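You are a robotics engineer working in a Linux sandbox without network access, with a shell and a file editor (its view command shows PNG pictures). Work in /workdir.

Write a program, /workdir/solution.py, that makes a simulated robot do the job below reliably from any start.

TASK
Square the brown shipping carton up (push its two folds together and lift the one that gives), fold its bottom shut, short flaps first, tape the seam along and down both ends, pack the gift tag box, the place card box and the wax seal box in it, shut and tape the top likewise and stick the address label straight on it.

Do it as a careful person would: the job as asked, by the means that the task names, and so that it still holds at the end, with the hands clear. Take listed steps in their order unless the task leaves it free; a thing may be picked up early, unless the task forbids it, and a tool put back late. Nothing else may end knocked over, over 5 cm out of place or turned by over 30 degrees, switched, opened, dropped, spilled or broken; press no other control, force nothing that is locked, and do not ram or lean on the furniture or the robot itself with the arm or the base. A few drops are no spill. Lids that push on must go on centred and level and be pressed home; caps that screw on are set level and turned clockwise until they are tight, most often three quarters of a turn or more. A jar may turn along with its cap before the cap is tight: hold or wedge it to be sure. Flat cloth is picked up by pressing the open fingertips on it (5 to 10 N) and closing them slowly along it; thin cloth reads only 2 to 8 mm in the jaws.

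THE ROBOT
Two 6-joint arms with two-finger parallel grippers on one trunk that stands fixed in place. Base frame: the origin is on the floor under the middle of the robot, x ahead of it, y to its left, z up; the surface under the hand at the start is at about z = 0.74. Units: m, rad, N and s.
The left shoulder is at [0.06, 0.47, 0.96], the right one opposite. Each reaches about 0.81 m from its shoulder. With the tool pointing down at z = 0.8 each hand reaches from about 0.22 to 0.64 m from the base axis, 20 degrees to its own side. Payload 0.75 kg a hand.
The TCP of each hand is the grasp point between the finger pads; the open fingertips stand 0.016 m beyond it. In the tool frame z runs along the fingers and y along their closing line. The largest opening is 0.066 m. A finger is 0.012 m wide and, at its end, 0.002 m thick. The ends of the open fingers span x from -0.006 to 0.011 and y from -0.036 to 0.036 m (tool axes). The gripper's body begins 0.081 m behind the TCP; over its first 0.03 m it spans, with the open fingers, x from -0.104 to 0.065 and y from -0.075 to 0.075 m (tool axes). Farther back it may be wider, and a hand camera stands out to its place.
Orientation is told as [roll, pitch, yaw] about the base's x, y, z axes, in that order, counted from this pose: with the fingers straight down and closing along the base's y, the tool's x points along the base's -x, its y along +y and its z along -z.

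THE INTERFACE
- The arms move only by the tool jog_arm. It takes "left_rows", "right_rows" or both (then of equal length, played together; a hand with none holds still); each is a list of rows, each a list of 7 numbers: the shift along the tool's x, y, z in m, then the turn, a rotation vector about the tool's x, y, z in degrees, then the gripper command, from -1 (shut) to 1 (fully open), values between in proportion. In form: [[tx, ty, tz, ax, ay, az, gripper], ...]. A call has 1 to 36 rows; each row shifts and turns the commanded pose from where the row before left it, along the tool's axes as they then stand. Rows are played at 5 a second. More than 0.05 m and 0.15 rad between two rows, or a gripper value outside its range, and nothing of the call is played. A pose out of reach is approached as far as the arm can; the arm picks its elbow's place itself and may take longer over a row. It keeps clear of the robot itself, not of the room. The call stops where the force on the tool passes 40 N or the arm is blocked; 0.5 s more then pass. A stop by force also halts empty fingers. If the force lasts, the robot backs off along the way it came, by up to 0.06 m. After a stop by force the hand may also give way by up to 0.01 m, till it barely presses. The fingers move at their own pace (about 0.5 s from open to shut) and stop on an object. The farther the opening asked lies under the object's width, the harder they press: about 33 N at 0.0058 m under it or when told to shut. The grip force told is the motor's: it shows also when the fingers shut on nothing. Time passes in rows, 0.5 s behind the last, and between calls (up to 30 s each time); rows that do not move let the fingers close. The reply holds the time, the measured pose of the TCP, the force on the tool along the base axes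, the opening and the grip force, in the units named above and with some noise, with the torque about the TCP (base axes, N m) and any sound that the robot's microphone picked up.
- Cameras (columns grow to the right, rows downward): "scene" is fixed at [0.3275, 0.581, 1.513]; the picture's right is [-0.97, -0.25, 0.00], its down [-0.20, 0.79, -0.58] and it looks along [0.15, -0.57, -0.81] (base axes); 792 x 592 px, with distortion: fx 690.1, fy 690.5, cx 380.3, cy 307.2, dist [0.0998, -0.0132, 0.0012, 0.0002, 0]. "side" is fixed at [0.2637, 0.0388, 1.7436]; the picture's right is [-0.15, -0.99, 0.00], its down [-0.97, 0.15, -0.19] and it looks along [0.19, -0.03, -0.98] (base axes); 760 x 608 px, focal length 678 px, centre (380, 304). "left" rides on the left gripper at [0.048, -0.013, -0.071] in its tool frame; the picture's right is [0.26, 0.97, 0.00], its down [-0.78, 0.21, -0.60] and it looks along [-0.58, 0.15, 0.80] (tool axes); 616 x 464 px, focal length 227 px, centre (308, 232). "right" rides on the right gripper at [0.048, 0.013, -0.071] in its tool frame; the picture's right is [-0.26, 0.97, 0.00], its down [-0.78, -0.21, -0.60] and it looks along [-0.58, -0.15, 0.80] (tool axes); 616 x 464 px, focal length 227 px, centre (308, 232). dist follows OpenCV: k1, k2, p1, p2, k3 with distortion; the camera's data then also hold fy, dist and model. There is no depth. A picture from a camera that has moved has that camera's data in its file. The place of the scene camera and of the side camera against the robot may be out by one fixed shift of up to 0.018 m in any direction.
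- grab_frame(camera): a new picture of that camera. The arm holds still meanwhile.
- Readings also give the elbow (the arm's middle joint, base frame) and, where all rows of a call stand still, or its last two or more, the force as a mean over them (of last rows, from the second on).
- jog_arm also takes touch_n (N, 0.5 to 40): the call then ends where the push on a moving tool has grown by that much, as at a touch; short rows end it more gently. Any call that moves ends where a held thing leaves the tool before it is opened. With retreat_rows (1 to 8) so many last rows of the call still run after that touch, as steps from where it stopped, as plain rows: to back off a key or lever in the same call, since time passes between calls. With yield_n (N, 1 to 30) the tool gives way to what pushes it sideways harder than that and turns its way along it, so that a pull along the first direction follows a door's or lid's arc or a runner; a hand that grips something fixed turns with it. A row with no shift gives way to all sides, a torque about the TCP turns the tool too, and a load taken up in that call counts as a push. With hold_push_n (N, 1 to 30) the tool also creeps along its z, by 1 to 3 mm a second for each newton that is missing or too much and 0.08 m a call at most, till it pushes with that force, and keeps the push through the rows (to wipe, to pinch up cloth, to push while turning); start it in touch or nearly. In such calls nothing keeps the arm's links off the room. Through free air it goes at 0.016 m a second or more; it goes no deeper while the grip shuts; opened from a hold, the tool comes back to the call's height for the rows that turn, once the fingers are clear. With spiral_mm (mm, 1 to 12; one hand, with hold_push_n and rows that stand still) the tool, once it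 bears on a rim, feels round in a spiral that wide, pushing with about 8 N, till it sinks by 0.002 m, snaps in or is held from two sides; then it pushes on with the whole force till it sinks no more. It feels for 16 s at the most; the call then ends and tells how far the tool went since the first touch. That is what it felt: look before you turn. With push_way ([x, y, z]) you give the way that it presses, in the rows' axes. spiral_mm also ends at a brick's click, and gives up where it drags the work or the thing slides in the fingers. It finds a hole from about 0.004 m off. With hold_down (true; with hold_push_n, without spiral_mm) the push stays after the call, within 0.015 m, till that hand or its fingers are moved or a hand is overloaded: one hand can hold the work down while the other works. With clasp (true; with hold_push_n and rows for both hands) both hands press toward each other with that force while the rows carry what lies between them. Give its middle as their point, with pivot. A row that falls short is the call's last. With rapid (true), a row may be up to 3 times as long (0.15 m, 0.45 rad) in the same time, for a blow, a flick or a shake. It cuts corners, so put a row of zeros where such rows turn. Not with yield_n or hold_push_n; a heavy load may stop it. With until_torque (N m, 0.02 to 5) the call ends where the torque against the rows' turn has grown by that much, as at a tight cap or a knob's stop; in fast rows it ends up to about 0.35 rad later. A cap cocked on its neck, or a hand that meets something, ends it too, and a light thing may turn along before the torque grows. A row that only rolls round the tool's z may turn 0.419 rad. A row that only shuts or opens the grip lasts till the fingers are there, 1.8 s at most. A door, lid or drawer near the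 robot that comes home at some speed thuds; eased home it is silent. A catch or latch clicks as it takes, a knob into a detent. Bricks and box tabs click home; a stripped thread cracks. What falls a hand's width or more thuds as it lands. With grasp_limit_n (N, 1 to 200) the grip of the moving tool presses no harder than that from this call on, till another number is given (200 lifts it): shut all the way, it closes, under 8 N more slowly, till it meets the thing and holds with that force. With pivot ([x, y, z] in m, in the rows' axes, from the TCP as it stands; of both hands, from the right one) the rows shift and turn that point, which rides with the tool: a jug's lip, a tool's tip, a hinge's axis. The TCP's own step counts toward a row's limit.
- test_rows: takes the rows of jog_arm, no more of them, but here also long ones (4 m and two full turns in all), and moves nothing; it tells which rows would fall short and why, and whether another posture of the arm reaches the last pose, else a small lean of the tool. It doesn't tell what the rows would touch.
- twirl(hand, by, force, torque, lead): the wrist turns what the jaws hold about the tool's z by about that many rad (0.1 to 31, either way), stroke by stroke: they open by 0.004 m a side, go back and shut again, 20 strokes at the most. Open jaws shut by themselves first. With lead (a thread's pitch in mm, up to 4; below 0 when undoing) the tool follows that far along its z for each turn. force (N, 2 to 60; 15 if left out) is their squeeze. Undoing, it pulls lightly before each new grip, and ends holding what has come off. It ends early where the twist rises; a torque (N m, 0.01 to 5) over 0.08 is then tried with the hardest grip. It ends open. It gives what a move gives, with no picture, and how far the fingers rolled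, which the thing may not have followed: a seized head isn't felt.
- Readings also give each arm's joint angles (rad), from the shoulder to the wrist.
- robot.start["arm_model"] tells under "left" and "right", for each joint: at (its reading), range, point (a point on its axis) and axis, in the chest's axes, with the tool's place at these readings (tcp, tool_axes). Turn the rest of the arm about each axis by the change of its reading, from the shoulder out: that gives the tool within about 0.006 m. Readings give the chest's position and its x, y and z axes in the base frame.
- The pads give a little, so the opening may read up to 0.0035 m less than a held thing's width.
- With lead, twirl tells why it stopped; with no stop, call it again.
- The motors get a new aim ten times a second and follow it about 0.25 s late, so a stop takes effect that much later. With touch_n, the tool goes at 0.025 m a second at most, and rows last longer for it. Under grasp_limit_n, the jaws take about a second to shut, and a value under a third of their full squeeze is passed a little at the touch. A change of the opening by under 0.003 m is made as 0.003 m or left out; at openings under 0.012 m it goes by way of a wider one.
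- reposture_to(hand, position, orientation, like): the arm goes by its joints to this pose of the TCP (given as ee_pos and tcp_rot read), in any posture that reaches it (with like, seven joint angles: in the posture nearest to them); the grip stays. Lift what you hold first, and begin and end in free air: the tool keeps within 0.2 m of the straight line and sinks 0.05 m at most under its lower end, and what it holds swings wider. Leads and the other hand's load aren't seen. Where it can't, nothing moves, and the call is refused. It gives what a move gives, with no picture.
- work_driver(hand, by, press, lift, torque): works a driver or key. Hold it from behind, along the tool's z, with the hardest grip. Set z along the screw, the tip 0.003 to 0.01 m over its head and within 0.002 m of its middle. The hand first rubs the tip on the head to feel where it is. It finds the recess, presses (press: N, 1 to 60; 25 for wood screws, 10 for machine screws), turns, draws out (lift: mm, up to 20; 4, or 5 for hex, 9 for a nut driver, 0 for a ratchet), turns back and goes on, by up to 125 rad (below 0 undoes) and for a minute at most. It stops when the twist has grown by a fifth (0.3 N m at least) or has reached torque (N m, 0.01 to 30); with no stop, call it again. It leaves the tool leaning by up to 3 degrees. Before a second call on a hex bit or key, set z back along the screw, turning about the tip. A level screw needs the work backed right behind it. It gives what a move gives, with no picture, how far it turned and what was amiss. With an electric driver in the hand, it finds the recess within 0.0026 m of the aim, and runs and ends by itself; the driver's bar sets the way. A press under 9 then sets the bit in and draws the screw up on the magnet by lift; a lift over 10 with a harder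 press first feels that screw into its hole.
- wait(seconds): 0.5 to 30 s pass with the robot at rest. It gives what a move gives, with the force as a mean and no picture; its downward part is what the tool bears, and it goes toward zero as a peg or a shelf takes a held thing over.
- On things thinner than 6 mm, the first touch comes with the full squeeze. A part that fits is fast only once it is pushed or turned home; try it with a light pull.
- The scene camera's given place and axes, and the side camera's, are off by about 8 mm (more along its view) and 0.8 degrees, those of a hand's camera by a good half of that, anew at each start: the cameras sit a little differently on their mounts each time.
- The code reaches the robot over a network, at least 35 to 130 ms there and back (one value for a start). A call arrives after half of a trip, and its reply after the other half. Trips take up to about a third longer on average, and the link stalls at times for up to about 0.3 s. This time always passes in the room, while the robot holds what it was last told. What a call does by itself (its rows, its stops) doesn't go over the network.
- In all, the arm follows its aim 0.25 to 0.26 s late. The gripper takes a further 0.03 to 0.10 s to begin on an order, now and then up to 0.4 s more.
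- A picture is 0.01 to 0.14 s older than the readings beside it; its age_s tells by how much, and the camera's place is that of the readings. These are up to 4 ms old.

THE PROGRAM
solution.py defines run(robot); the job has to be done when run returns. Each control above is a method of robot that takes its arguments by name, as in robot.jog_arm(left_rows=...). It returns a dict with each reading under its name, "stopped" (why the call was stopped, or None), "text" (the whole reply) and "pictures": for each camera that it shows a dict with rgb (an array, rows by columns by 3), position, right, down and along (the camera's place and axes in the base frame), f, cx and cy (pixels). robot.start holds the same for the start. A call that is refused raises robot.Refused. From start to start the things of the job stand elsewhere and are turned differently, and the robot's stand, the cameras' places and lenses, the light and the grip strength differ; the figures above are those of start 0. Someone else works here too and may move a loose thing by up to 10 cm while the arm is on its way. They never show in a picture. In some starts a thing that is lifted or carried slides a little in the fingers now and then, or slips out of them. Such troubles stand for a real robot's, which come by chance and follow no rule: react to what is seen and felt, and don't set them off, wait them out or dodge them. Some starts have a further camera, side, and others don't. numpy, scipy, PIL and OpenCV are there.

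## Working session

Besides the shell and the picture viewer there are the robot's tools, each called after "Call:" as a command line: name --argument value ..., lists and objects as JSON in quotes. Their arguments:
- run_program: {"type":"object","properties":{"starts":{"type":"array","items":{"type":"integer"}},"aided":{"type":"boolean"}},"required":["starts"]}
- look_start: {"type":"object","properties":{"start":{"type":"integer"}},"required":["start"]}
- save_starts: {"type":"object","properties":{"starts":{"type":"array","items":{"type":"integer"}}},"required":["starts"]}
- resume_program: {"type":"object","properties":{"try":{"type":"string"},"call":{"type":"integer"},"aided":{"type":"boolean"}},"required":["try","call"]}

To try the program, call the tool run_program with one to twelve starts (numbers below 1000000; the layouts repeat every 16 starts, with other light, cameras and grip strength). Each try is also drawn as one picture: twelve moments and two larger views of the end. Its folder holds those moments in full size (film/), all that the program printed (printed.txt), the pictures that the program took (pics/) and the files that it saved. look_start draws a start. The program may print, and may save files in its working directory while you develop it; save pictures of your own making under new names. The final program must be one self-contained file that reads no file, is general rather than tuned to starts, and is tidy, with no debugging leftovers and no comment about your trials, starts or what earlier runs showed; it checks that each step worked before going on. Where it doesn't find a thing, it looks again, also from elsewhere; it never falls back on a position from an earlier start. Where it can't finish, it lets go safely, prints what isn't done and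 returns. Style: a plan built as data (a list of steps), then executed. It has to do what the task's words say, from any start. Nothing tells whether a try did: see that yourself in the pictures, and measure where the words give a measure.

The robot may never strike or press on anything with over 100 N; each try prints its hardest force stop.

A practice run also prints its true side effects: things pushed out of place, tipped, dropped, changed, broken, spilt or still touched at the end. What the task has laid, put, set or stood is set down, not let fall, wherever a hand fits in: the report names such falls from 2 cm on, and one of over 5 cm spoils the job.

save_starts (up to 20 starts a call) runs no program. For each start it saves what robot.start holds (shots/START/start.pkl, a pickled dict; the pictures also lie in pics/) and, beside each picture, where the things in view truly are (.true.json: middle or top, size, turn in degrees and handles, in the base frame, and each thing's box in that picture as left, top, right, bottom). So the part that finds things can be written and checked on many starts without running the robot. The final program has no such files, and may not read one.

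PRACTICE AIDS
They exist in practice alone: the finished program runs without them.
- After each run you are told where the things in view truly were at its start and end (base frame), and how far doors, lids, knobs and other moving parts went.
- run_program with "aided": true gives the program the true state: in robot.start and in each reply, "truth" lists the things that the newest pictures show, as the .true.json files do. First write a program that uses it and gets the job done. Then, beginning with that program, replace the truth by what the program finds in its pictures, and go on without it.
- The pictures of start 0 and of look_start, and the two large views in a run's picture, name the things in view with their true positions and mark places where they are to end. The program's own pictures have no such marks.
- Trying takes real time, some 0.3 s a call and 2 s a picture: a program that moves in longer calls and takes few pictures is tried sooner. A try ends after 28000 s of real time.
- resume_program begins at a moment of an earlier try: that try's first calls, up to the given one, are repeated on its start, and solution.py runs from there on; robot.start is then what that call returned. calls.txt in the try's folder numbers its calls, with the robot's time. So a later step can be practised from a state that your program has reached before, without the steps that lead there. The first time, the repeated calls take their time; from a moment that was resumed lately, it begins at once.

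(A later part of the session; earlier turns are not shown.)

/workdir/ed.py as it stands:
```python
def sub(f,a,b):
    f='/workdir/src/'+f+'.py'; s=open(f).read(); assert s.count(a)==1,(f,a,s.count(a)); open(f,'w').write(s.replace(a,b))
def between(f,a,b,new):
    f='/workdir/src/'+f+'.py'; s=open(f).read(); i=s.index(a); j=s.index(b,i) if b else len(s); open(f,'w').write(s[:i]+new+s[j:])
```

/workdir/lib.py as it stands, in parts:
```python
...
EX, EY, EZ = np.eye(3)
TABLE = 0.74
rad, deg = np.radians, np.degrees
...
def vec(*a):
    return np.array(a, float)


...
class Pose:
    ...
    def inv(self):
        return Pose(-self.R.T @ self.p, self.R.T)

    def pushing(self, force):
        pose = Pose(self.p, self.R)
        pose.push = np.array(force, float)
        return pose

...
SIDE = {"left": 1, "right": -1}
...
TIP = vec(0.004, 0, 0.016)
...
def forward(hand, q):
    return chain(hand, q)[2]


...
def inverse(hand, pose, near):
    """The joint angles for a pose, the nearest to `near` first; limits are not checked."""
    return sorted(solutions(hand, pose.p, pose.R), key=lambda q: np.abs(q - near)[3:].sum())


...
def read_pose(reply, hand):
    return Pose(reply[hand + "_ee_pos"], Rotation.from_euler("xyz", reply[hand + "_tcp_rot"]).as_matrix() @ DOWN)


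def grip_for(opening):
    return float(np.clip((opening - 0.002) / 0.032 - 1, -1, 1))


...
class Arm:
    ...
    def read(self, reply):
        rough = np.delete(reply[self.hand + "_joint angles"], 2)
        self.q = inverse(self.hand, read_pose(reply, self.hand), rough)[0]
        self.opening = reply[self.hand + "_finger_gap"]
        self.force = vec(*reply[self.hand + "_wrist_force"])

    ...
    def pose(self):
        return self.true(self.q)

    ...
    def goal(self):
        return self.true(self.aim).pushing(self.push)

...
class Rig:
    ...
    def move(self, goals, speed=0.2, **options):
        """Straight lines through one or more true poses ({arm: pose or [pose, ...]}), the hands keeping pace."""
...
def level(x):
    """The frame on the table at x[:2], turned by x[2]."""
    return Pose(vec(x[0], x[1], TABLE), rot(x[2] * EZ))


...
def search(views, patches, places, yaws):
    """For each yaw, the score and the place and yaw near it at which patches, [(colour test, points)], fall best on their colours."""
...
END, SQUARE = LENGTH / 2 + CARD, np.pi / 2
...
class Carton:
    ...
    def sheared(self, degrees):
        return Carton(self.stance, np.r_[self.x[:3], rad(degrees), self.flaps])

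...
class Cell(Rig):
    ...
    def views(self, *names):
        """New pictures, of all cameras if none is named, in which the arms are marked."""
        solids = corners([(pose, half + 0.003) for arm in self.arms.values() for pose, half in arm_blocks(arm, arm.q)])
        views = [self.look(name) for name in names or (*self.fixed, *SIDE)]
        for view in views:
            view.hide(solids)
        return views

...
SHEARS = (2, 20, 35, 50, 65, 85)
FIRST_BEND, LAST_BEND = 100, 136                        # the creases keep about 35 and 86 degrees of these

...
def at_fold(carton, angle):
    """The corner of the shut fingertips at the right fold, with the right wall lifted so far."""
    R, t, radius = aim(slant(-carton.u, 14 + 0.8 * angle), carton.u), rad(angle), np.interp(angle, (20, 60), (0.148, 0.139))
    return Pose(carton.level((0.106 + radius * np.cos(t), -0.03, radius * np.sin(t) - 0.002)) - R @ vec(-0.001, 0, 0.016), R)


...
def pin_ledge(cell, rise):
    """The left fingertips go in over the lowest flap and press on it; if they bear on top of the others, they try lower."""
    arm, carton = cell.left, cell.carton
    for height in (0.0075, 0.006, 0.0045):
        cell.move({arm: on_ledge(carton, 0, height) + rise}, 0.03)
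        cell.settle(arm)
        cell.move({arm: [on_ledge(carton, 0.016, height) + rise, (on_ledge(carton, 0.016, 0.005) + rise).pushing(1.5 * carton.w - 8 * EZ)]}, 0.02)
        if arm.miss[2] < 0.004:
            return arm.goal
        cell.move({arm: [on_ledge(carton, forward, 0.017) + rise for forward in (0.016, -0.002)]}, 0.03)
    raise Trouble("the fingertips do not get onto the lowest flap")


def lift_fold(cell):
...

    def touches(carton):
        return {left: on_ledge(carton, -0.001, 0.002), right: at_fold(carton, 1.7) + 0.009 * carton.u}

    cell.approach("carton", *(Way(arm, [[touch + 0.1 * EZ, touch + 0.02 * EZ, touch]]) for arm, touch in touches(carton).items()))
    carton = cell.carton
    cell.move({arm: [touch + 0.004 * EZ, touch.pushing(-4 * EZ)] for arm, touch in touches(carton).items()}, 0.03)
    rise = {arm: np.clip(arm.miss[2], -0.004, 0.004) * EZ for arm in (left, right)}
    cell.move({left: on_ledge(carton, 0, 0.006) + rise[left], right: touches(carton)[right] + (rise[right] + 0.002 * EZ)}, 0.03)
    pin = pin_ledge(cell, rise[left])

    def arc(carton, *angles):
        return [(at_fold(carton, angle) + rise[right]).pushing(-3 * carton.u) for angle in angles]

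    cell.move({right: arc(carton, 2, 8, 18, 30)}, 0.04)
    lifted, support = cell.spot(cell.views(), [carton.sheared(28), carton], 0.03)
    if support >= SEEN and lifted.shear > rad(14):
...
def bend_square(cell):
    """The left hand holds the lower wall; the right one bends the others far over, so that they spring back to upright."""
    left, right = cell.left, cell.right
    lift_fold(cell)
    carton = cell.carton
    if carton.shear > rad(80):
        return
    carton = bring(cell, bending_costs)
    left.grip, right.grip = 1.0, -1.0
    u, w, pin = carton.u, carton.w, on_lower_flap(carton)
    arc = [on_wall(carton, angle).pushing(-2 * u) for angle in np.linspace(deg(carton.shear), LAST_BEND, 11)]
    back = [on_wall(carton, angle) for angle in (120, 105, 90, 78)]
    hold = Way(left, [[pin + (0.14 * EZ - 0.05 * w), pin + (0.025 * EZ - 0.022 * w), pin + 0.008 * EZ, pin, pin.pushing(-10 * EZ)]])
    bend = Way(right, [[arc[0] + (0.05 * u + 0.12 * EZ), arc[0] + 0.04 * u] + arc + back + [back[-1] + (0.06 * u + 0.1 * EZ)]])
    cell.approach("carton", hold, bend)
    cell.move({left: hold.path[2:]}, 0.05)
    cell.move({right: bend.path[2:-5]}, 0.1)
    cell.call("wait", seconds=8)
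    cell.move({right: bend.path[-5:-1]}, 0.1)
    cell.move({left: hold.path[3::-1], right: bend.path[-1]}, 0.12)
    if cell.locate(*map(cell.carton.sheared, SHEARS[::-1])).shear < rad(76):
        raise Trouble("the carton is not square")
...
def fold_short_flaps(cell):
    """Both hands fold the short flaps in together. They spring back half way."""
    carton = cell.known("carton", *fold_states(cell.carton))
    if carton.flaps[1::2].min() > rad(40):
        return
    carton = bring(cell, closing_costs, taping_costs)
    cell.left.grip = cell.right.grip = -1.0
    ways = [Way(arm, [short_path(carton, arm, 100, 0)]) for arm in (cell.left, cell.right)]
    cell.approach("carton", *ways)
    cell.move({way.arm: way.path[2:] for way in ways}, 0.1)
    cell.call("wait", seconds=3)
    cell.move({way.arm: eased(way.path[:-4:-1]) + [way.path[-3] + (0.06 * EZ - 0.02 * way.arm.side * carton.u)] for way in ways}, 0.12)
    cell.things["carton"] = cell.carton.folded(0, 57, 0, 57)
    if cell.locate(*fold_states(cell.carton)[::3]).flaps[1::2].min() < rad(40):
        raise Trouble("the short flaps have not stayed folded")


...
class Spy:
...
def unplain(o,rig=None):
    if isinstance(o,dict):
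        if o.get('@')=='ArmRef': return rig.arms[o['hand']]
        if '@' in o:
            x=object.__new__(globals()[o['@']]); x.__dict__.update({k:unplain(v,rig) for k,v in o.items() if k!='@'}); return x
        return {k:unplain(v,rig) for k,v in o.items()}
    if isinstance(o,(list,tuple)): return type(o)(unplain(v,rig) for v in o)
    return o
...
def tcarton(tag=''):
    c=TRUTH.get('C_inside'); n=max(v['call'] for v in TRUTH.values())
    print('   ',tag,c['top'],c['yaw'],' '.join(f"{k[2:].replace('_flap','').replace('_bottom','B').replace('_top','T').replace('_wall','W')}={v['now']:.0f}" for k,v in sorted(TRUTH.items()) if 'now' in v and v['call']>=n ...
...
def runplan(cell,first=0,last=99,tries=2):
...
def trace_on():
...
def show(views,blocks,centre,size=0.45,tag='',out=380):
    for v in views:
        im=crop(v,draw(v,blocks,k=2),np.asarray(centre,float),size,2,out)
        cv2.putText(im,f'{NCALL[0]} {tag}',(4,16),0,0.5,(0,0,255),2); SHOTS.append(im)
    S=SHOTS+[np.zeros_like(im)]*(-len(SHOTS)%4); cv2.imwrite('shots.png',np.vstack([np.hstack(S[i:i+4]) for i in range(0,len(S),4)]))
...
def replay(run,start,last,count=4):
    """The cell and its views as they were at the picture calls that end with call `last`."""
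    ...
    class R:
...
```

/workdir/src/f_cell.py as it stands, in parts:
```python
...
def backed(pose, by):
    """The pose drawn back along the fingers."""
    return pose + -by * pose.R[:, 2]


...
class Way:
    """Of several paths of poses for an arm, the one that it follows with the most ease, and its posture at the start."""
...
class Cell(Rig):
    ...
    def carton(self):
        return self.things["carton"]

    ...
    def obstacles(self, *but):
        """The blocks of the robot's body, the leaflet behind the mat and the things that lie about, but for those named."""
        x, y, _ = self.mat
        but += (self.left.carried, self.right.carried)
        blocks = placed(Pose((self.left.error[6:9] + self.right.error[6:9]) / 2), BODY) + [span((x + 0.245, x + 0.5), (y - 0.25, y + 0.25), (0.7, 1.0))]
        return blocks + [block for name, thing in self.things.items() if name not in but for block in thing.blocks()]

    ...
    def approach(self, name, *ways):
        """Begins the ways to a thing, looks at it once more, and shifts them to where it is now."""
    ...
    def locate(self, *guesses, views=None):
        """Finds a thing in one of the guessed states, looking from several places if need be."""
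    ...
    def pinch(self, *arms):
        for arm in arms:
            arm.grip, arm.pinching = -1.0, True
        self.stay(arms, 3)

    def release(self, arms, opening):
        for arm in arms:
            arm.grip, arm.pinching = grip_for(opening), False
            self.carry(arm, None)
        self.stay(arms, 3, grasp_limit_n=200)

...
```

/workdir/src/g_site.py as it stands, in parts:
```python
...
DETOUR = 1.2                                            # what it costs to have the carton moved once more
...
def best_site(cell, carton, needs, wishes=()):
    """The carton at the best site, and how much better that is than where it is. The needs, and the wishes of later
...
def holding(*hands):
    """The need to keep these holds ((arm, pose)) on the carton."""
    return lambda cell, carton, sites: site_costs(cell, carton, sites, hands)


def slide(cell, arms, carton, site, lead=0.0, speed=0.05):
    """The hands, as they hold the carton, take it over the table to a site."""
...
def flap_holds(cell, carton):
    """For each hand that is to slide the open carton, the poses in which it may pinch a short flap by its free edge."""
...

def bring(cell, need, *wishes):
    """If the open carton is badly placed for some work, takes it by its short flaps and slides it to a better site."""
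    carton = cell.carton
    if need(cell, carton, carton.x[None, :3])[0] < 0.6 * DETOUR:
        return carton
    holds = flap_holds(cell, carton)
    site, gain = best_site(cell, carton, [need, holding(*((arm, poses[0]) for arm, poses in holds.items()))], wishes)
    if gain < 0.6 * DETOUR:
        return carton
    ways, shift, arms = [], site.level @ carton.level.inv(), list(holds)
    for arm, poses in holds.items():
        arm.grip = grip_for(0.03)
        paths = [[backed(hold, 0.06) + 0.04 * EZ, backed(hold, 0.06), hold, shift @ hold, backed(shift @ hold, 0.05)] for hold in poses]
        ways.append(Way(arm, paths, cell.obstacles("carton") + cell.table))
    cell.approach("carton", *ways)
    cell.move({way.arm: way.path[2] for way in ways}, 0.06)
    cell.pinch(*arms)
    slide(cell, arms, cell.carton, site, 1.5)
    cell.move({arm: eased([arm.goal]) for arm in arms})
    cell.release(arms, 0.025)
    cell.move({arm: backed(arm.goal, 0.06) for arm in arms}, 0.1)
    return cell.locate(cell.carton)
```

```bash
cd /workdir; cat > t.py <<'E'
from lib import *
import glob,re
def tip(e,h):
    r=e['rep']; a=e['arms'][h]; q=inverse(h,read_pose(r,h),np.delete(r[h+'_joint angles'],2))[0]
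    return (forward(h,q+a['err'][:6])+a['err'][6:9])(TIP),(forward(h,a['aim']+a['err'][:6])+a['err'][6:9])(TIP)
for d in sorted(glob.glob('runs/093_start*')+glob.glob('runs/08[2-6]_start*')):
    try: L=pickle.load(open(d+'/log.pkl','rb')); txt=open(d+'/out.txt').read()
    except Exception: continue
    for i,e in enumerate(L[:200]):
        a=e['arms']
        if a and e['name']=='jog_arm' and np.allclose(a['right']['push'],(0,0,-4)) and np.allclose(a['left']['push'],(0,0,-4)):
            j=next(j for j in range(i+2,i+30) if L[j]['hands']==['right'])
            k=next(k for k in range(j+1,j+30) if L[k]['name']=='jog_arm')
            m=re.search(r'\[%d\]   spot lying .*\] \[ *(\S+) +(\S+).*d=(.*)'%L[k-1]['n'],txt)
            c=unplain(L[j]['state']['rig'])['things']['carton']
            t0,g0=tip(e,'right'); t1,g1=tip(L[j-1],'right'); t2,g2=tip(L[j],'right'); l0,_=tip(e,'left'); l1,lg=tip(L[j-1],'left')
            tr=[(x['n'],t) for x in L[i:k] for t in x['rep'].get('truth',[]) if t['name'].endswith('inside')]
            mv=lambda a,b: (np.round(c.level.R.T@(vec(*b['top'])-a['top'])*1e3)[:2],b['yaw']-a['yaw'])
            A=[t for n,t in tr if n<=L[j-1]['n']]; B=[t for n,t in tr if n>=L[j]['n']]
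            print(d[5:],'NS' if 'NO SIDE' in txt else '  ',m and m.group(2),'Rtable',round((t0[2]-TABLE)*1e3,1),'up',round((t1-t0)[2]*1e3,1),'Rmiss',np.round(c.level.R.T@(t1-g1)*1e3),'Lup',round((l1-l0)[2]*1e3,1),'Lmiss',np.round(c.level.R.T@(l1-lg)*1e3),'pin',A and mv(A[0],A[-1]),'arc',A and B and mv(A[-1],B[0]))
E
python3 t.py
```

```text
082_start33    28.7 Rtable -1.0 up 1.2 Rmiss [-1.  3. -1.] Lup 3.1 Lmiss [-1.  0.  0.] pin (array([1., 2.]), 0.0) arc (array([-2.,  2.]), 1.0)
082_start38    30. Rtable 1.2 up 2.2 Rmiss [ 1. -0.  0.] Lup 2.9 Lmiss [-1.  2. -0.] pin (array([0., 7.]), -2.0) arc (array([-3.,  2.]), 1.0)
082_start40    30.2 Rtable 1.5 up 2.2 Rmiss [ 2. -3.  0.] Lup 3.5 Lmiss [-1. -0.  0.] pin (array([-0.,  4.]), 0.0) arc (array([-2.,  1.]), 0.0)
082_start41    29. Rtable 2.0 up 1.4 Rmiss [ 1.  3. -1.] Lup 3.5 Lmiss [ 3. -0.  1.] pin (array([0., 2.]), -1.0) arc (array([-2.,  1.]), 1.0)
082_start44    28.2 Rtable 3.3 up 1.0 Rmiss [ 2. -1. -1.] Lup 3.1 Lmiss [ 1. -1.  0.] pin (array([0., 2.]), -1.0) arc (array([-2.,  2.]), 1.0)
082_start46    28.4 Rtable 1.9 up 5.0 Rmiss [0. 3. 3.] Lup 3.0 Lmiss [-1. -0.  0.] pin (array([1., 2.]), 0.0) arc (array([-4.,  3.]), 2.0)
082_start47    29. Rtable 2.1 up 3.5 Rmiss [ 3. -3.  1.] Lup 3.0 Lmiss [-0.  0. -0.] pin (array([-0.,  3.]), 0.0) arc (array([-5.,  3.]), 2.0)
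082_start52    27.4 Rtable 2.1 up 1.4 Rmiss [-1.  1. -1.] Lup 3.0 Lmiss [-1.  1. -0.] pin (array([1., 4.]), -1.0) arc (array([-7.,  3.]), 3.0)
086_start100    27.2 Rtable 0.8 up 1.0 Rmiss [ 0. -3. -1.] Lup 2.8 Lmiss [-1. -0. -0.] pin (array([0., 6.]), -2.0) arc (array([-2.,  1.]), 1.0)
086_start101    28.6 Rtable 1.4 up 2.0 Rmiss [-1.  1. -0.] Lup 3.0 Lmiss [ 0. -0.  0.] pin (array([1., 3.]), -1.0) arc (array([-3.,  2.]), 1.0)
086_start102    28.6 Rtable 1.1 up 1.3 Rmiss [ 2. -1. -1.] Lup 3.0 Lmiss [ 0.  1. -0.] pin (array([-1.,  5.]), -1.0) arc (array([-2.,  2.]), 1.0)
086_start103    28.5 Rtable 1.8 up 1.3 Rmiss [ 1. -0. -1.] Lup 3.5 Lmiss [ 0. -1.  1.] pin (array([1., 2.]), 0.0) arc (array([-5.,  2.]), 2.0)
086_start104    29.8 Rtable 1.8 up 6.7 Rmiss [-1.  2.  5.] Lup 3.3 Lmiss [-2.  2.  0.] pin (array([1., 6.]), -1.0) arc (array([-8.,  3.]), 3.0)
086_start106    30.3 Rtable 2.6 up 5.3 Rmiss [0. 3. 3.] Lup 3.1 Lmiss [0. 0. 0.] pin (array([1., 4.]), -1.0) arc (array([-4.,  2.]), 2.0)
086_start108    28.9 Rtable 4.0 up 2.0 Rmiss [-0. -0.  0.] Lup 3.2 Lmiss [ 1. -0.  0.] pin (array([0., 3.]), 0.0) arc (array([-2.,  1.]), 1.0)
086_start109    2.1 Rtable 1.2 up 1.7 Rmiss [ 0. -2. -0.] Lup 3.5 Lmiss [-0.  2.  0.] pin (array([-2.,  7.]), -2.0) arc (array([-4.,  2.]), 2.0)
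086_start109    29.5 Rtable 1.0 up 2.9 Rmiss [-3.  3.  1.] Lup 3.3 Lmiss [1. 1. 0.] pin (array([0., 4.]), -1.0) arc (array([-2.,  1.]), 1.0)
086_start96    29.6 Rtable 0.8 up 3.8 Rmiss [-2.  1.  2.] Lup 2.9 Lmiss [-2.  0. -0.] pin (array([0., 3.]), -1.0) arc (array([-1.,  1.]), 1.0)
086_start97    29.8 Rtable 0.2 up 0.6 Rmiss [ 2. -1. -1.] Lup 3.1 Lmiss [-1.  0.  0.] pin (array([1., 4.]), 0.0) arc (array([-2.,  1.]), 1.0)
086_start98    28.4 Rtable 2.1 up 2.6 Rmiss [-1.  1.  1.] Lup 3.2 Lmiss [-1.  1.  0.] pin (array([-1.,  4.]), 0.0) arc (array([-2.,  1.]), 1.0)
086_start99    28.3 Rtable 2.5 up 5.2 Rmiss [ 1. -1.  3.] Lup 3.5 Lmiss [-2. -1.  1.] pin (array([0., 2.]), 0.0) arc (array([-3.,  2.]), 1.0)
093_start100    28.7 Rtable 0.9 up 0.8 Rmiss [ 1. -2. -1.] Lup 3.1 Lmiss [-2.  1.  0.] pin (array([1., 5.]), -1.0) arc (array([-3.,  2.]), 1.0)
093_start101    28.8 Rtable 1.5 up 1.6 Rmiss [-1. -1. -0.] Lup 3.0 Lmiss [0. 0. 0.] pin (array([1., 4.]), -1.0) arc (array([-2.,  2.]), 1.0)
093_start103 NS 29.9 Rtable 2.3 up 2.7 Rmiss [-1.  2.  1.] Lup 3.6 Lmiss [-3.  0.  1.] pin (array([-1.,  5.]), -1.0) arc (array([-5.,  2.]), 1.0)
093_start104 NS 2.6 Rtable 1.1 up 6.0 Rmiss [-1.  3.  4.] Lup 3.2 Lmiss [-2.  1.  0.] pin (array([-1.,  8.]), -2.0) arc (array([-7.,  3.]), 2.0)
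093_start104 NS 1.8 Rtable 0.6 up 6.0 Rmiss [-2.  5.  4.] Lup 3.6 Lmiss [-0.  2.  1.] pin (array([-1.,  7.]), -1.0) arc (array([-8.,  3.]), 3.0)
093_start104 NS 29.7 Rtable 0.4 up 4.0 Rmiss [-0.  4.  2.] Lup 3.2 Lmiss [1. 2. 0.] pin (array([0., 6.]), -2.0) arc (array([-2.,  1.]), 1.0)
093_start106    28.8 Rtable 2.4 up 4.7 Rmiss [-0.  3.  3.] Lup 3.1 Lmiss [1. 0. 0.] pin (array([1., 4.]), 0.0) arc (array([-6.,  3.]), 2.0)
093_start107 NS 27.8 Rtable 1.1 up 1.0 Rmiss [ 1. -1. -1.] Lup 3.3 Lmiss [-1.  0.  0.] pin (array([0., 4.]), 0.0) arc (array([-2.,  1.]), 1.0)
093_start109 NS 2.2 Rtable 1.3 up 2.6 Rmiss [ 1. -2.  1.] Lup 3.4 Lmiss [1. 3. 0.] pin (array([-1.,  7.]), -2.0) arc (array([-4.,  2.]), 2.0)
093_start109 NS 29.7 Rtable 1.2 up 2.4 Rmiss [-1.  2.  0.] Lup 3.0 Lmiss [1. 0. 0.] pin (array([1., 3.]), -1.0) arc (array([-2.,  1.]), 1.0)
093_start110 NS 30.5 Rtable 2.1 up 3.3 Rmiss [-1.  1.  1.] Lup 3.2 Lmiss [2. 1. 0.] pin (array([-0.,  5.]), -1.0) arc (array([-3.,  1.]), 1.0)
093_start38    31.1 Rtable 1.2 up 3.6 Rmiss [-1.  2.  2.] Lup 3.0 Lmiss [0. 1. 0.] pin (array([-1.,  8.]), -1.0) arc (array([-3.,  1.]), 1.0)
093_start96    30.1 Rtable 1.0 up 3.2 Rmiss [-1.  2.  1.] Lup 2.7 Lmiss [-2.  1. -0.] pin (array([1., 5.]), 0.0) arc (array([-3.,  0.]), 1.0)
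093_start97    29.1 Rtable 0.8 up 1.7 Rmiss [-0. -1. -0.] Lup 3.0 Lmiss [-0. -1. -0.] pin (array([1., 2.]), 0.0) arc (array([-2.,  1.]), 1.0)
093_start99    27.8 Rtable 2.5 up 5.9 Rmiss [-4.  3.  4.] Lup 2.1 Lmiss [-0.  2. -1.] pin (array([1., 4.]), 0.0) arc (array([-6.,  2.]), 2.0)
```

```bash
cd /workdir; ls runs/093_start104/im | sed -n 1,60p | tr '\n' ' '; cat > t.py <<'E'
from lib import *
for st,call in ((104,65),(104,90),(109,52),(104,128)):
    cell=replay(93,st,call); cell.fixed.pop('side',None); views=cell.views(); c=cell.carton
    show(views[:2],[],cell.left.pose(TIP),0.07,str(st)); show(views[::2],[],c.level((0.25,-0.03,0.02)),0.16,str(st))
E
python3 t.py
```

```text
003_scene.png 005_left.png 007_left.png 009_left.png 011_left.png 013_left.png 016_right.png 018_right.png 020_right.png 022_right.png 024_right.png 026_scene.png 028_left.png 029_right.png 031_scene.png 032_left.png 033_right.png 035_scene.png 036_left.png 037_right.png 041_scene.png 042_left.png 043_right.png 048_scene.png 049_left.png 050_right.png 054_scene.png 055_left.png 056_right.png 063_scene.png 064_left.png 065_right.png 069_scene.png 070_left.png 071_right.png 073_scene.png 074_left.png 075_right.png 079_scene.png 080_left.png 081_right.png 088_scene.png 089_left.png 090_right.png 094_scene.png 095_left.png 096_right.png 098_scene.png 099_left.png 100_right.png 104_scene.png 105_left.png 106_right.png 111_scene.png 112_left.png 113_right.png 117_scene.png 118_left.png 119_right.png 126_scene.png 
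```

View /workdir/shots.png

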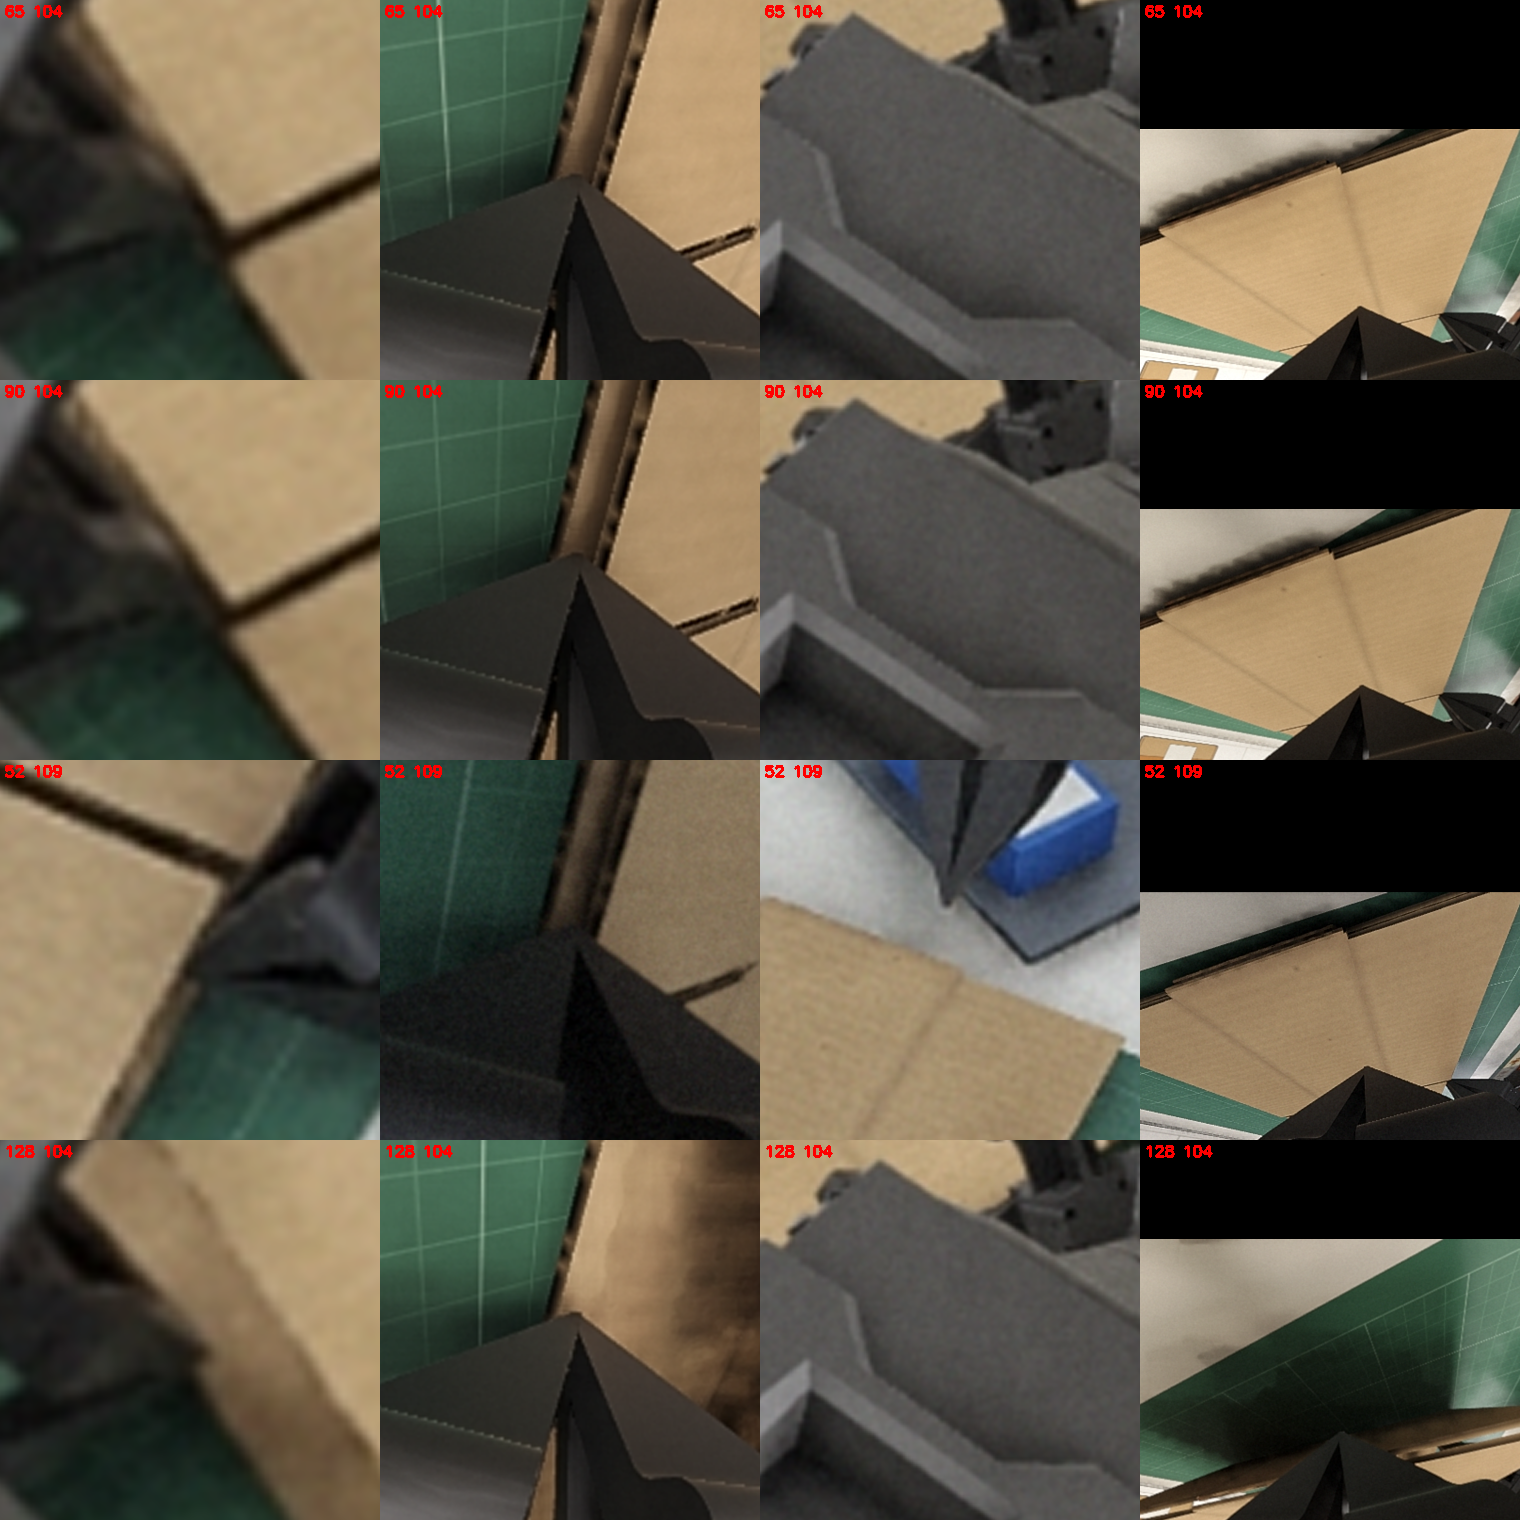

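```bash
cd /workdir; cat > e94.py <<'E'
RESUME=(93,61,104)
def main(cell):
    cell.fixed.pop('side',None)
    right=cell.right; carton=cell.carton
    rise=(right.goal.p[2]-0.002-(at_fold(carton,1.7)+0.009*carton.u).p[2])*EZ
    def rep(tag):
        v=cell.views('scene','right'); c=TRUTH['C_inside']
        print(tag,'tip',np.round(carton.level.inv()(right.pose((-0.001,0,0.016)))*1e3,1),'miss',np.round(carton.level.R.T@right.miss*1e3,1),'F',np.round(carton.level.R.T@right.force),'L',np.round(carton.level.R.T@cell.left.miss*1e3,1)); tcarton()
        show(v[1:],[],right.pose(TIP),0.05,tag)
    rep('ready')
    for a in (2,3,4,5,6.5,8,12):
        cell.move({right:(at_fold(carton,a)+rise).pushing(-3*carton.u)},0.04); rep(str(a))
E
./mk e94.py
```

```text
(no output)
```

Call:
resume_program --try "runs/093_start104" --call 61 --aided true

```text
start 104: the program ran to its end; ended at 86 s after 23 calls; force stops 0; side effects: order front bottom is still touched; picture: runs/094_start104/film.png
truly, at the start (base frame, m): gift tag box middle [0.448, -0.432, 0.764], turned -111.0 degrees; brown shipping carton inside top [0.383, -0.049, 0.818], turned -82.0 degrees; place card box middle [0.387, -0.563, 0.763], turned -111.0 degrees; wax seal box middle [0.343, -0.469, 0.766], turned -111.0 degrees; address label middle [0.301, 0.236, 0.815], turned -111.0 degrees; brown shipping carton left bottom flap middle [0.339, -0.024, 0.748], turned to 0.0 degrees (shut 90.0, open 0.0); brown shipping carton front bottom flap middle [0.339, -0.055, 0.742], turned to 0.0 degrees (shut 90.0, open 0.0); brown shipping carton left wall middle [0.418, -0.013, 0.748], turned to 2.0 degrees (shut 90.0, open 0.0); order board middle [0.393, -0.491, 0.744],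 turned -111.0 degrees; label feeder middle [0.343, 0.22, 0.777], turned -111.0 degrees; brown shipping carton left top flap middle [0.497, -0.002, 0.748], turned to 0.0 degrees (shut 90.0, open 0.0); brown shipping carton back bottom flap middle [0.36, -0.203, 0.751], turned to 0.0 degrees (shut 90.0, open 0.0); brown shipping carton right bottom flap middle [0.368, -0.232, 0.744], turned to -0.0 degrees (shut 90.0, open 0.0); brown shipping carton right wall middle [0.447, -0.222, 0.744], turned to 2.0 degrees (shut 90.0, open 0.0); brown shipping carton front top flap middle [0.505, -0.032, 0.742], turned to 0.0 degrees (shut 90.0, open 0.0); brown shipping carton back wall middle [0.443, -0.192, 0.751], turned to 178.0 degrees (shut 90.0, open 0.0)
truly, at the end (base frame, m): gift tag box middle [0.448, -0.432, 0.764], turned -111.0 degrees; brown shipping carton inside top [0.438, -0.05, 0.819], turned -100.0 degrees; place card box middle [0.387, -0.563, 0.763], turned -111.0 degrees; wax seal box middle [0.343, -0.469, 0.766], turned -111.0 degrees; address label middle [0.301, 0.236, 0.815], turned -111.0 degrees; brown shipping carton front bottom flap middle [0.395, -0.042, 0.742], turned to -0.0 degrees (shut 90.0, open 0.0); brown shipping carton left bottom flap middle [0.404, -0.013, 0.748], turned to 0.4 degrees (shut 90.0, open 0.0); brown shipping carton right bottom flap middle [0.366, -0.219, 0.744], turned to -0.0 degrees (shut 90.0, open 0.0); brown shipping carton right wall middle [0.445, -0.234, 0.744], turned to 2.0 degrees (shut 90.0, open 0.0); brown shipping carton back wall middle [0.45, -0.204, 0.751], turned to 178.0 degrees (shut 90.0, open 0.0); brown shipping carton back bottom flap middle [0.368, -0.189, 0.751], turned to 0.0 degrees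 (shut 90.0, open 0.0); brown shipping carton left wall middle [0.483, -0.027, 0.748], turned to 2.0 degrees (shut 90.0, open 0.0); brown shipping carton right top flap middle [0.523, -0.248, 0.744], turned to -0.0 degrees (shut 90.0, open 0.0); brown shipping carton back top flap middle [0.533, -0.219, 0.751], turned to 0.0 degrees (shut 90.0, open 0.0); order board middle [0.393, -0.491, 0.744], turned -111.0 degrees; brown shipping carton front top flap middle [0.56, -0.072, 0.742], turned to 0.0 degrees (shut 90.0, open 0.0)
truly, parts that move: brown shipping carton left bottom flap turns from 90 (shut) to 0 (open) degrees: 0 at the start, 0 to 0.4 on the way, 0.4 at the end; brown shipping carton front bottom flap turns from 90 (shut) to 0 (open) degrees: 0 at the start, 0 to 0.1 on the way, -0 at the end; brown shipping carton left wall turns from 90 (shut) to 0 (open) degrees: 2 at the start, 2 to 3.6 on the way, 2 at the end; brown shipping carton left top flap turns from 90 (shut) to 0 (open) degrees: 0 at the start, 0 to 0 on the way, 0 at the end; brown shipping carton back bottom flap turns from 90 (shut) to 0 (open) degrees: 0 at the start, 0 to 0 on the way, 0 at the end; brown shipping carton right bottom flap turns from 90 (shut) to 0 (open) degrees: -0 at the start, -0 to -0 on the way, -0 at the end; brown shipping carton right wall turns from 90 (shut) to 0 (open) degrees: 2 at the start, 2 to 3.6 on the way, 2 at the end; brown shipping carton front top flap turns from 90 (shut) to 0 (open) degrees: 0 at the start, 0 to 0 on the way, 0 at the end
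```

```bash
cd /workdir; cat runs/094_start104/out.txt | cut -c1-200; cp runs/094_start104/shots.png v/s.png
```

```text
ready tip [261.7 -27.4   8.1] miss [-1.3  2.6  3.6] F [-1. -0. -5.] L [-2.1  1.6  0.4]
     [0.436, -0.055, 0.819] -103.0 backB=0 backT=0 backW=178 frontB=-0 frontT=0 leftB=0 leftT=0 leftW=2 rightB=-0 rightT=-0 rightW=2
2 tip [257.1 -25.1   6.8] miss [3.2 4.8 3.5] F [ 9. -4.  9.] L [-2.1  2.2  0.6]
     [0.436, -0.054, 0.819] -102.0 backB=0 backT=0 backW=178 frontB=-0 frontT=0 leftB=0 leftW=2 rightB=-0 rightT=-0 rightW=2
3 tip [255.1 -28.9   7.6] miss [1.3 1.1 1.8] F [-1.  6. -6.] L [-2.2  2.3  0.2]
     [0.436, -0.051, 0.819] -101.0 backB=0 backT=0 backW=178 frontB=-0 frontT=0 leftB=0 leftW=2 rightB=-0 rightT=-0 rightW=2
4 tip [253.6 -31.2   9.6] miss [-0.  -1.2  1.3] F [-2.  6. -7.] L [-2.9  3.3  0.3]
     [0.437, -0.05, 0.819] -101.0 backB=0 backT=0 backW=177 frontB=-0 frontT=0 leftB=0 leftW=3 rightB=-0 rightT=-0 rightW=3
5 tip [252.6 -30.6  11.6] miss [-0.8 -0.6  0.7] F [-2.  5. -7.] L [-3.3  4.   0.5]
     [0.438, -0.05, 0.819] -101.0 backB=0 backT=0 backW=176 frontB=-0 frontT=0 leftB=0 leftW=4 rightB=-0 rightT=-0 rightW=4
6.5 tip [249.9 -32.   16.8] miss [-3.1 -1.9  1.9] F [-4.  6. -7.] L [-3.3  4.2  0.5]
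     [0.438, -0.049, 0.819] -100.0 backB=0 backT=0 backW=178 frontB=-0 frontT=0 leftB=0 leftW=2 rightB=-0 rightT=-0 rightW=2
8 tip [249.  -32.   21.2] miss [-3.6 -2.   2.5] F [-3.  6. -7.] L [-3.2  4.3  0.5]
     [0.438, -0.05, 0.819] -100.0 backB=0 backT=0 backW=178 frontB=-0 frontT=0 leftB=0 leftW=2 rightB=-0 rightT=-0 rightW=2
12 tip [246.4 -31.9  31.2] miss [-4.4 -1.9  2.4] F [-3.  7. -6.] L [-3.2  4.4  0.6]
     [0.438, -0.05, 0.819] -100.0 backB=0 backT=0 backW=178 frontB=-0 frontT=0 leftB=0 leftW=2 rightB=-0 rightT=-0 rightW=2
```

View /workdir/v/s.png

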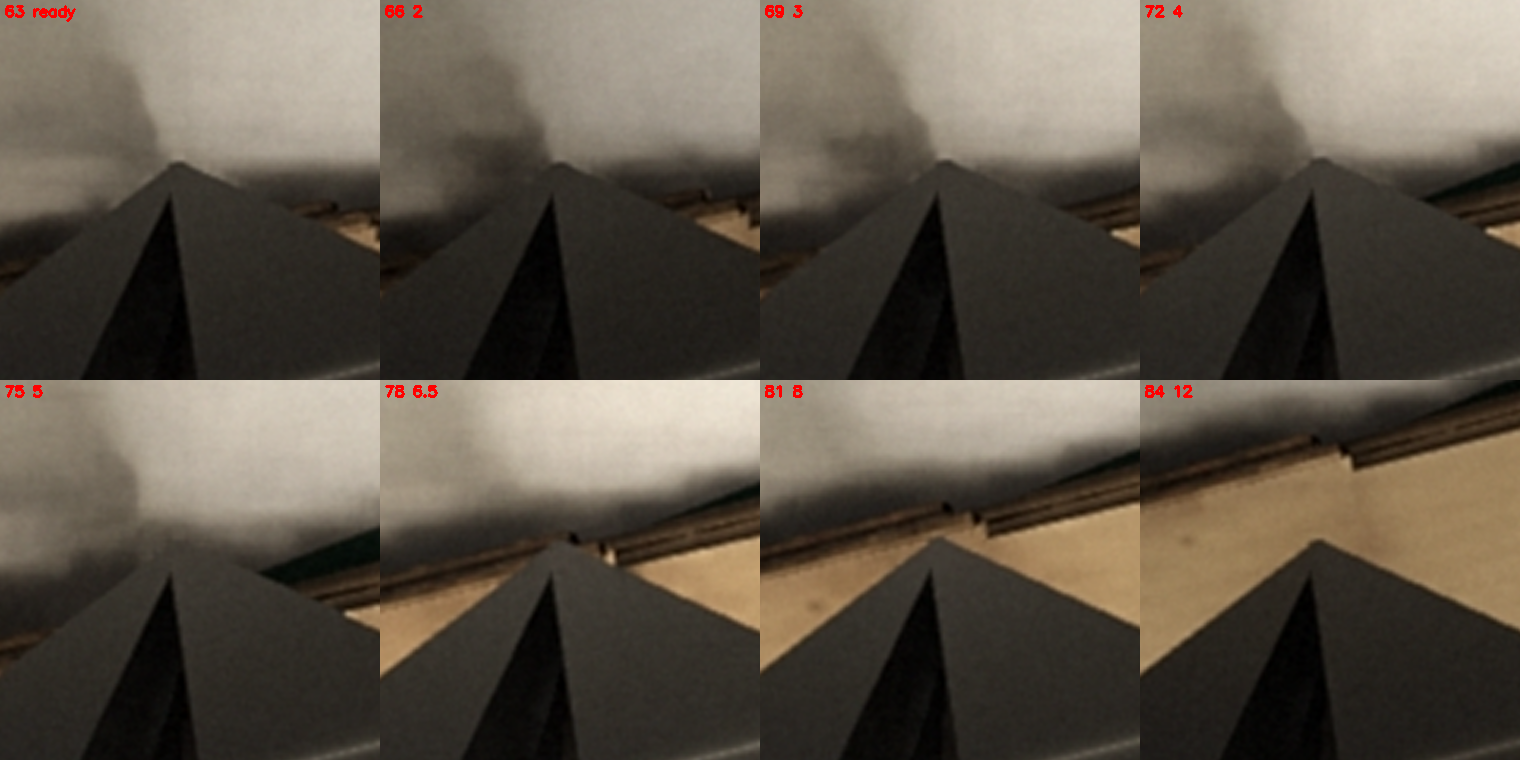

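```bash
cd /workdir; cat > t_ed.py <<'E'
from ed import *
sub('h_square','radius * np.cos(t), -0.03, radius','radius * np.cos(t), -0.023, radius')
sub('h_square','.pushing(1.5 * carton.w - 8 * EZ)','.pushing(1.5 * carton.w - 13 * EZ)')
sub('h_square','right: touches(carton)[right] + (rise[right] + 0.002 * EZ)}, 0.03)','right: (touches(carton)[right] + rise[right]).pushing(-2 * EZ)}, 0.03)')
sub('h_square','FIRST_BEND, LAST_BEND = 100, 136                        # the creases keep about 35 and 86 degrees of these',
 'FIRST_BEND, LAST_BEND = 100, 139                        # the creases keep about 40 and 90 degrees of these')
sub('h_square','cell.call("wait", seconds=8)','cell.call("wait", seconds=13)')
between('g_site','def bring(cell, need, *wishes):',None,'''def out_of_square(carton):
    """A carton that stands on its flaps may have been left so askew by the table's friction that its flaps jam."""
    return carton.stance == "upturned" and abs(carton.shear - SQUARE) > rad(2)


def bring(cell, need, *wishes):
    """If the open carton is badly placed for some work, takes it by its short flaps and slides it to a better site.
    If it stands out of square, the hands turn these flaps a little beyond square."""
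    carton = cell.carton
    if need(cell, carton, carton.x[None, :3])[0] < 0.6 * DETOUR and not out_of_square(carton):
        return carton
    holds = flap_holds(cell, carton)
    site, gain = best_site(cell, carton, [need, holding(*((arm, poses[0]) for arm, poses in holds.items()))], wishes)
    if gain < 0.6 * DETOUR and not out_of_square(carton):
        return carton
    if carton.stance == "upturned":
        site = site.sheared(90.5 + np.clip(0.5 * (90 - deg(carton.shear)), -3, 3))
    ways, arms, ends = [], list(holds), flap_holds(cell, site)
    for arm in arms:
        arm.grip = grip_for(0.03)
        paths = [[backed(hold, 0.06) + 0.04 * EZ, backed(hold, 0.06), hold, end, backed(end, 0.05)] for hold, end in zip(holds[arm], ends[arm])]
        ways.append(Way(arm, paths, cell.obstacles("carton") + cell.table))
    cell.approach("carton", *ways)
    cell.move({way.arm: way.path[2] for way in ways}, 0.06)
    cell.pinch(*arms)
    slide(cell, arms, cell.carton, site, 1.5)
    cell.move({way.arm: ends[way.arm][way.choice] for way in ways}, 0.03)
    cell.release(arms, 0.025)
    cell.move({arm: backed(arm.goal, 0.06) for arm in arms}, 0.1)
    return cell.locate(cell.carton)


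''')
sub('k_fold','''    carton = bring(cell, closing_costs, taping_costs)
''','''    carton = bring(cell, closing_costs, taping_costs)
    for _ in range(2):
        if out_of_square(carton):
            carton = bring(cell, closing_costs, taping_costs)
''')
E
python3 t_ed.py; cat > e95.py <<'E'
RESUME=(93,106,96)
def main(cell):
    trace_on(); runplan(cell,5,6,tries=2)
E
./mk e95.py; sed -n 150,175p src/g_site.py
```

```text
(no output)
```

Call:
resume_program --try "runs/093_start96" --call 106 --aided true

```text
start 96: the program ran to its end; ended at 246 s after 89 calls; force stops 0; side effects: none; picture: runs/095_start96/film.png
truly, at the start (base frame, m): brown shipping carton middle [0.437, 0.088, 0.742], turned -69.0 degrees; gift tag box middle [0.472, -0.373, 0.764], turned 73.0 degrees; brown shipping carton inside top [0.4, 0.073, 0.818], turned -69.0 degrees; place card box middle [0.523, -0.237, 0.763], turned 73.0 degrees; wax seal box middle [0.574, -0.328, 0.766], turned 73.0 degrees; address label middle [0.373, 0.365, 0.815], turned -90.0 degrees; brown shipping carton left bottom flap middle [0.351, 0.086, 0.748], turned to 0.0 degrees (shut 90.0, open 0.0); brown shipping carton left wall middle [0.426, 0.116, 0.748], turned to 2.0 degrees (shut 90.0, open 0.0); brown shipping carton front bottom flap middle [0.358, 0.057, 0.742], turned to 0.0 degrees (shut 90.0, open 0.0); brown shipping carton back bottom flap middle [0.413, -0.083, 0.751], turned to 0.0 degrees (shut 90.0, open 0.0); brown shipping carton left top flap middle [0.5, 0.145, 0.748], turned to 0.0 degrees (shut 90.0, open 0.0); brown shipping carton front top flap middle [0.515, 0.118, 0.742], turned to 0.0 degrees (shut 90.0, open 0.0); label feeder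 middle [0.418, 0.366, 0.777], turned -90.0 degrees; brown shipping carton back wall middle [0.491, -0.052, 0.751], turned to 178.0 degrees (shut 90.0, open 0.0); order board middle [0.522, -0.31, 0.744], turned 73.0 degrees; brown shipping carton back top flap middle [0.569, -0.022, 0.751], turned to 0.0 degrees (shut 90.0, open 0.0)
truly, at the end (base frame, m): brown shipping carton middle [0.301, 0.018, 0.861], turned -28.0 degrees; gift tag box middle [0.472, -0.373, 0.764], turned 73.0 degrees; brown shipping carton inside top [0.337, 0.085, 0.901], turned -28.0 degrees; place card box middle [0.523, -0.237, 0.763], turned 73.0 degrees; wax seal box middle [0.574, -0.328, 0.766], turned 73.0 degrees; address label middle [0.373, 0.365, 0.815], turned -90.0 degrees; brown shipping carton left bottom flap middle [0.275, 0.105, 0.941], turned to 1.2 degrees (shut 90.0, open 0.0); brown shipping carton front bottom flap middle [0.3, 0.017, 0.945], turned to -1.1 degrees (shut 90.0, open 0.0); brown shipping carton left wall middle [0.275, 0.106, 0.861], turned to 56.3 degrees (shut 90.0, open 0.0); brown shipping carton back bottom flap middle [0.435, 0.092, 0.945], turned to -1.1 degrees (shut 90.0, open 0.0); brown shipping carton right bottom flap middle [0.461, 0.004, 0.941], turned to 1.1 degrees (shut 90.0, open 0.0); brown shipping carton left top flap middle [0.275, 0.106, 0.782], turned to 0.0 degrees (shut 90.0, open 0.0); brown shipping carton back wall middle [0.435, 0.091, 0.861], turned to 123.7 degrees (shut 90.0, open 0.0); brown shipping carton right wall middle [0.461, 0.003, 0.861], turned to 56.3 degrees (shut 90.0, open 0.0); brown shipping carton front top flap middle [0.301, 0.018, 0.778], turned to 0.5 degrees (shut 90.0, open 0.0); label feeder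 middle [0.418, 0.366, 0.777], turned -90.0 degrees
truly, parts that move: brown shipping carton left bottom flap turns from 90 (shut) to 0 (open) degrees: 0 at the start, 0 to 5.7 on the way, 1.2 at the end; brown shipping carton left wall turns from 90 (shut) to 0 (open) degrees: 2 at the start, 2 to 134.3 on the way, 56.3 at the end; brown shipping carton front bottom flap turns from 90 (shut) to 0 (open) degrees: 0 at the start, -3.9 to 0.1 on the way, -1.1 at the end; brown shipping carton back bottom flap turns from 90 (shut) to 0 (open) degrees: 0 at the start, -4 to 1.5 on the way, -1.1 at the end; brown shipping carton left top flap turns from 90 (shut) to 0 (open) degrees: 0 at the start, 0 to 0 on the way, 0 at the end; brown shipping carton front top flap turns from 90 (shut) to 0 (open) degrees: 0 at the start, 0 to 1.9 on the way, 0.5 at the end; brown shipping carton back wall turns from 90 (shut) to 0 (open) degrees: 178 at the start, 45.7 to 178 on the way, 123.7 at the end; brown shipping carton back top flap turns from 90 (shut) to 0 (open) degrees: 0 at the start, -1.5 to 0.5 on the way, -1.2 at the end
```

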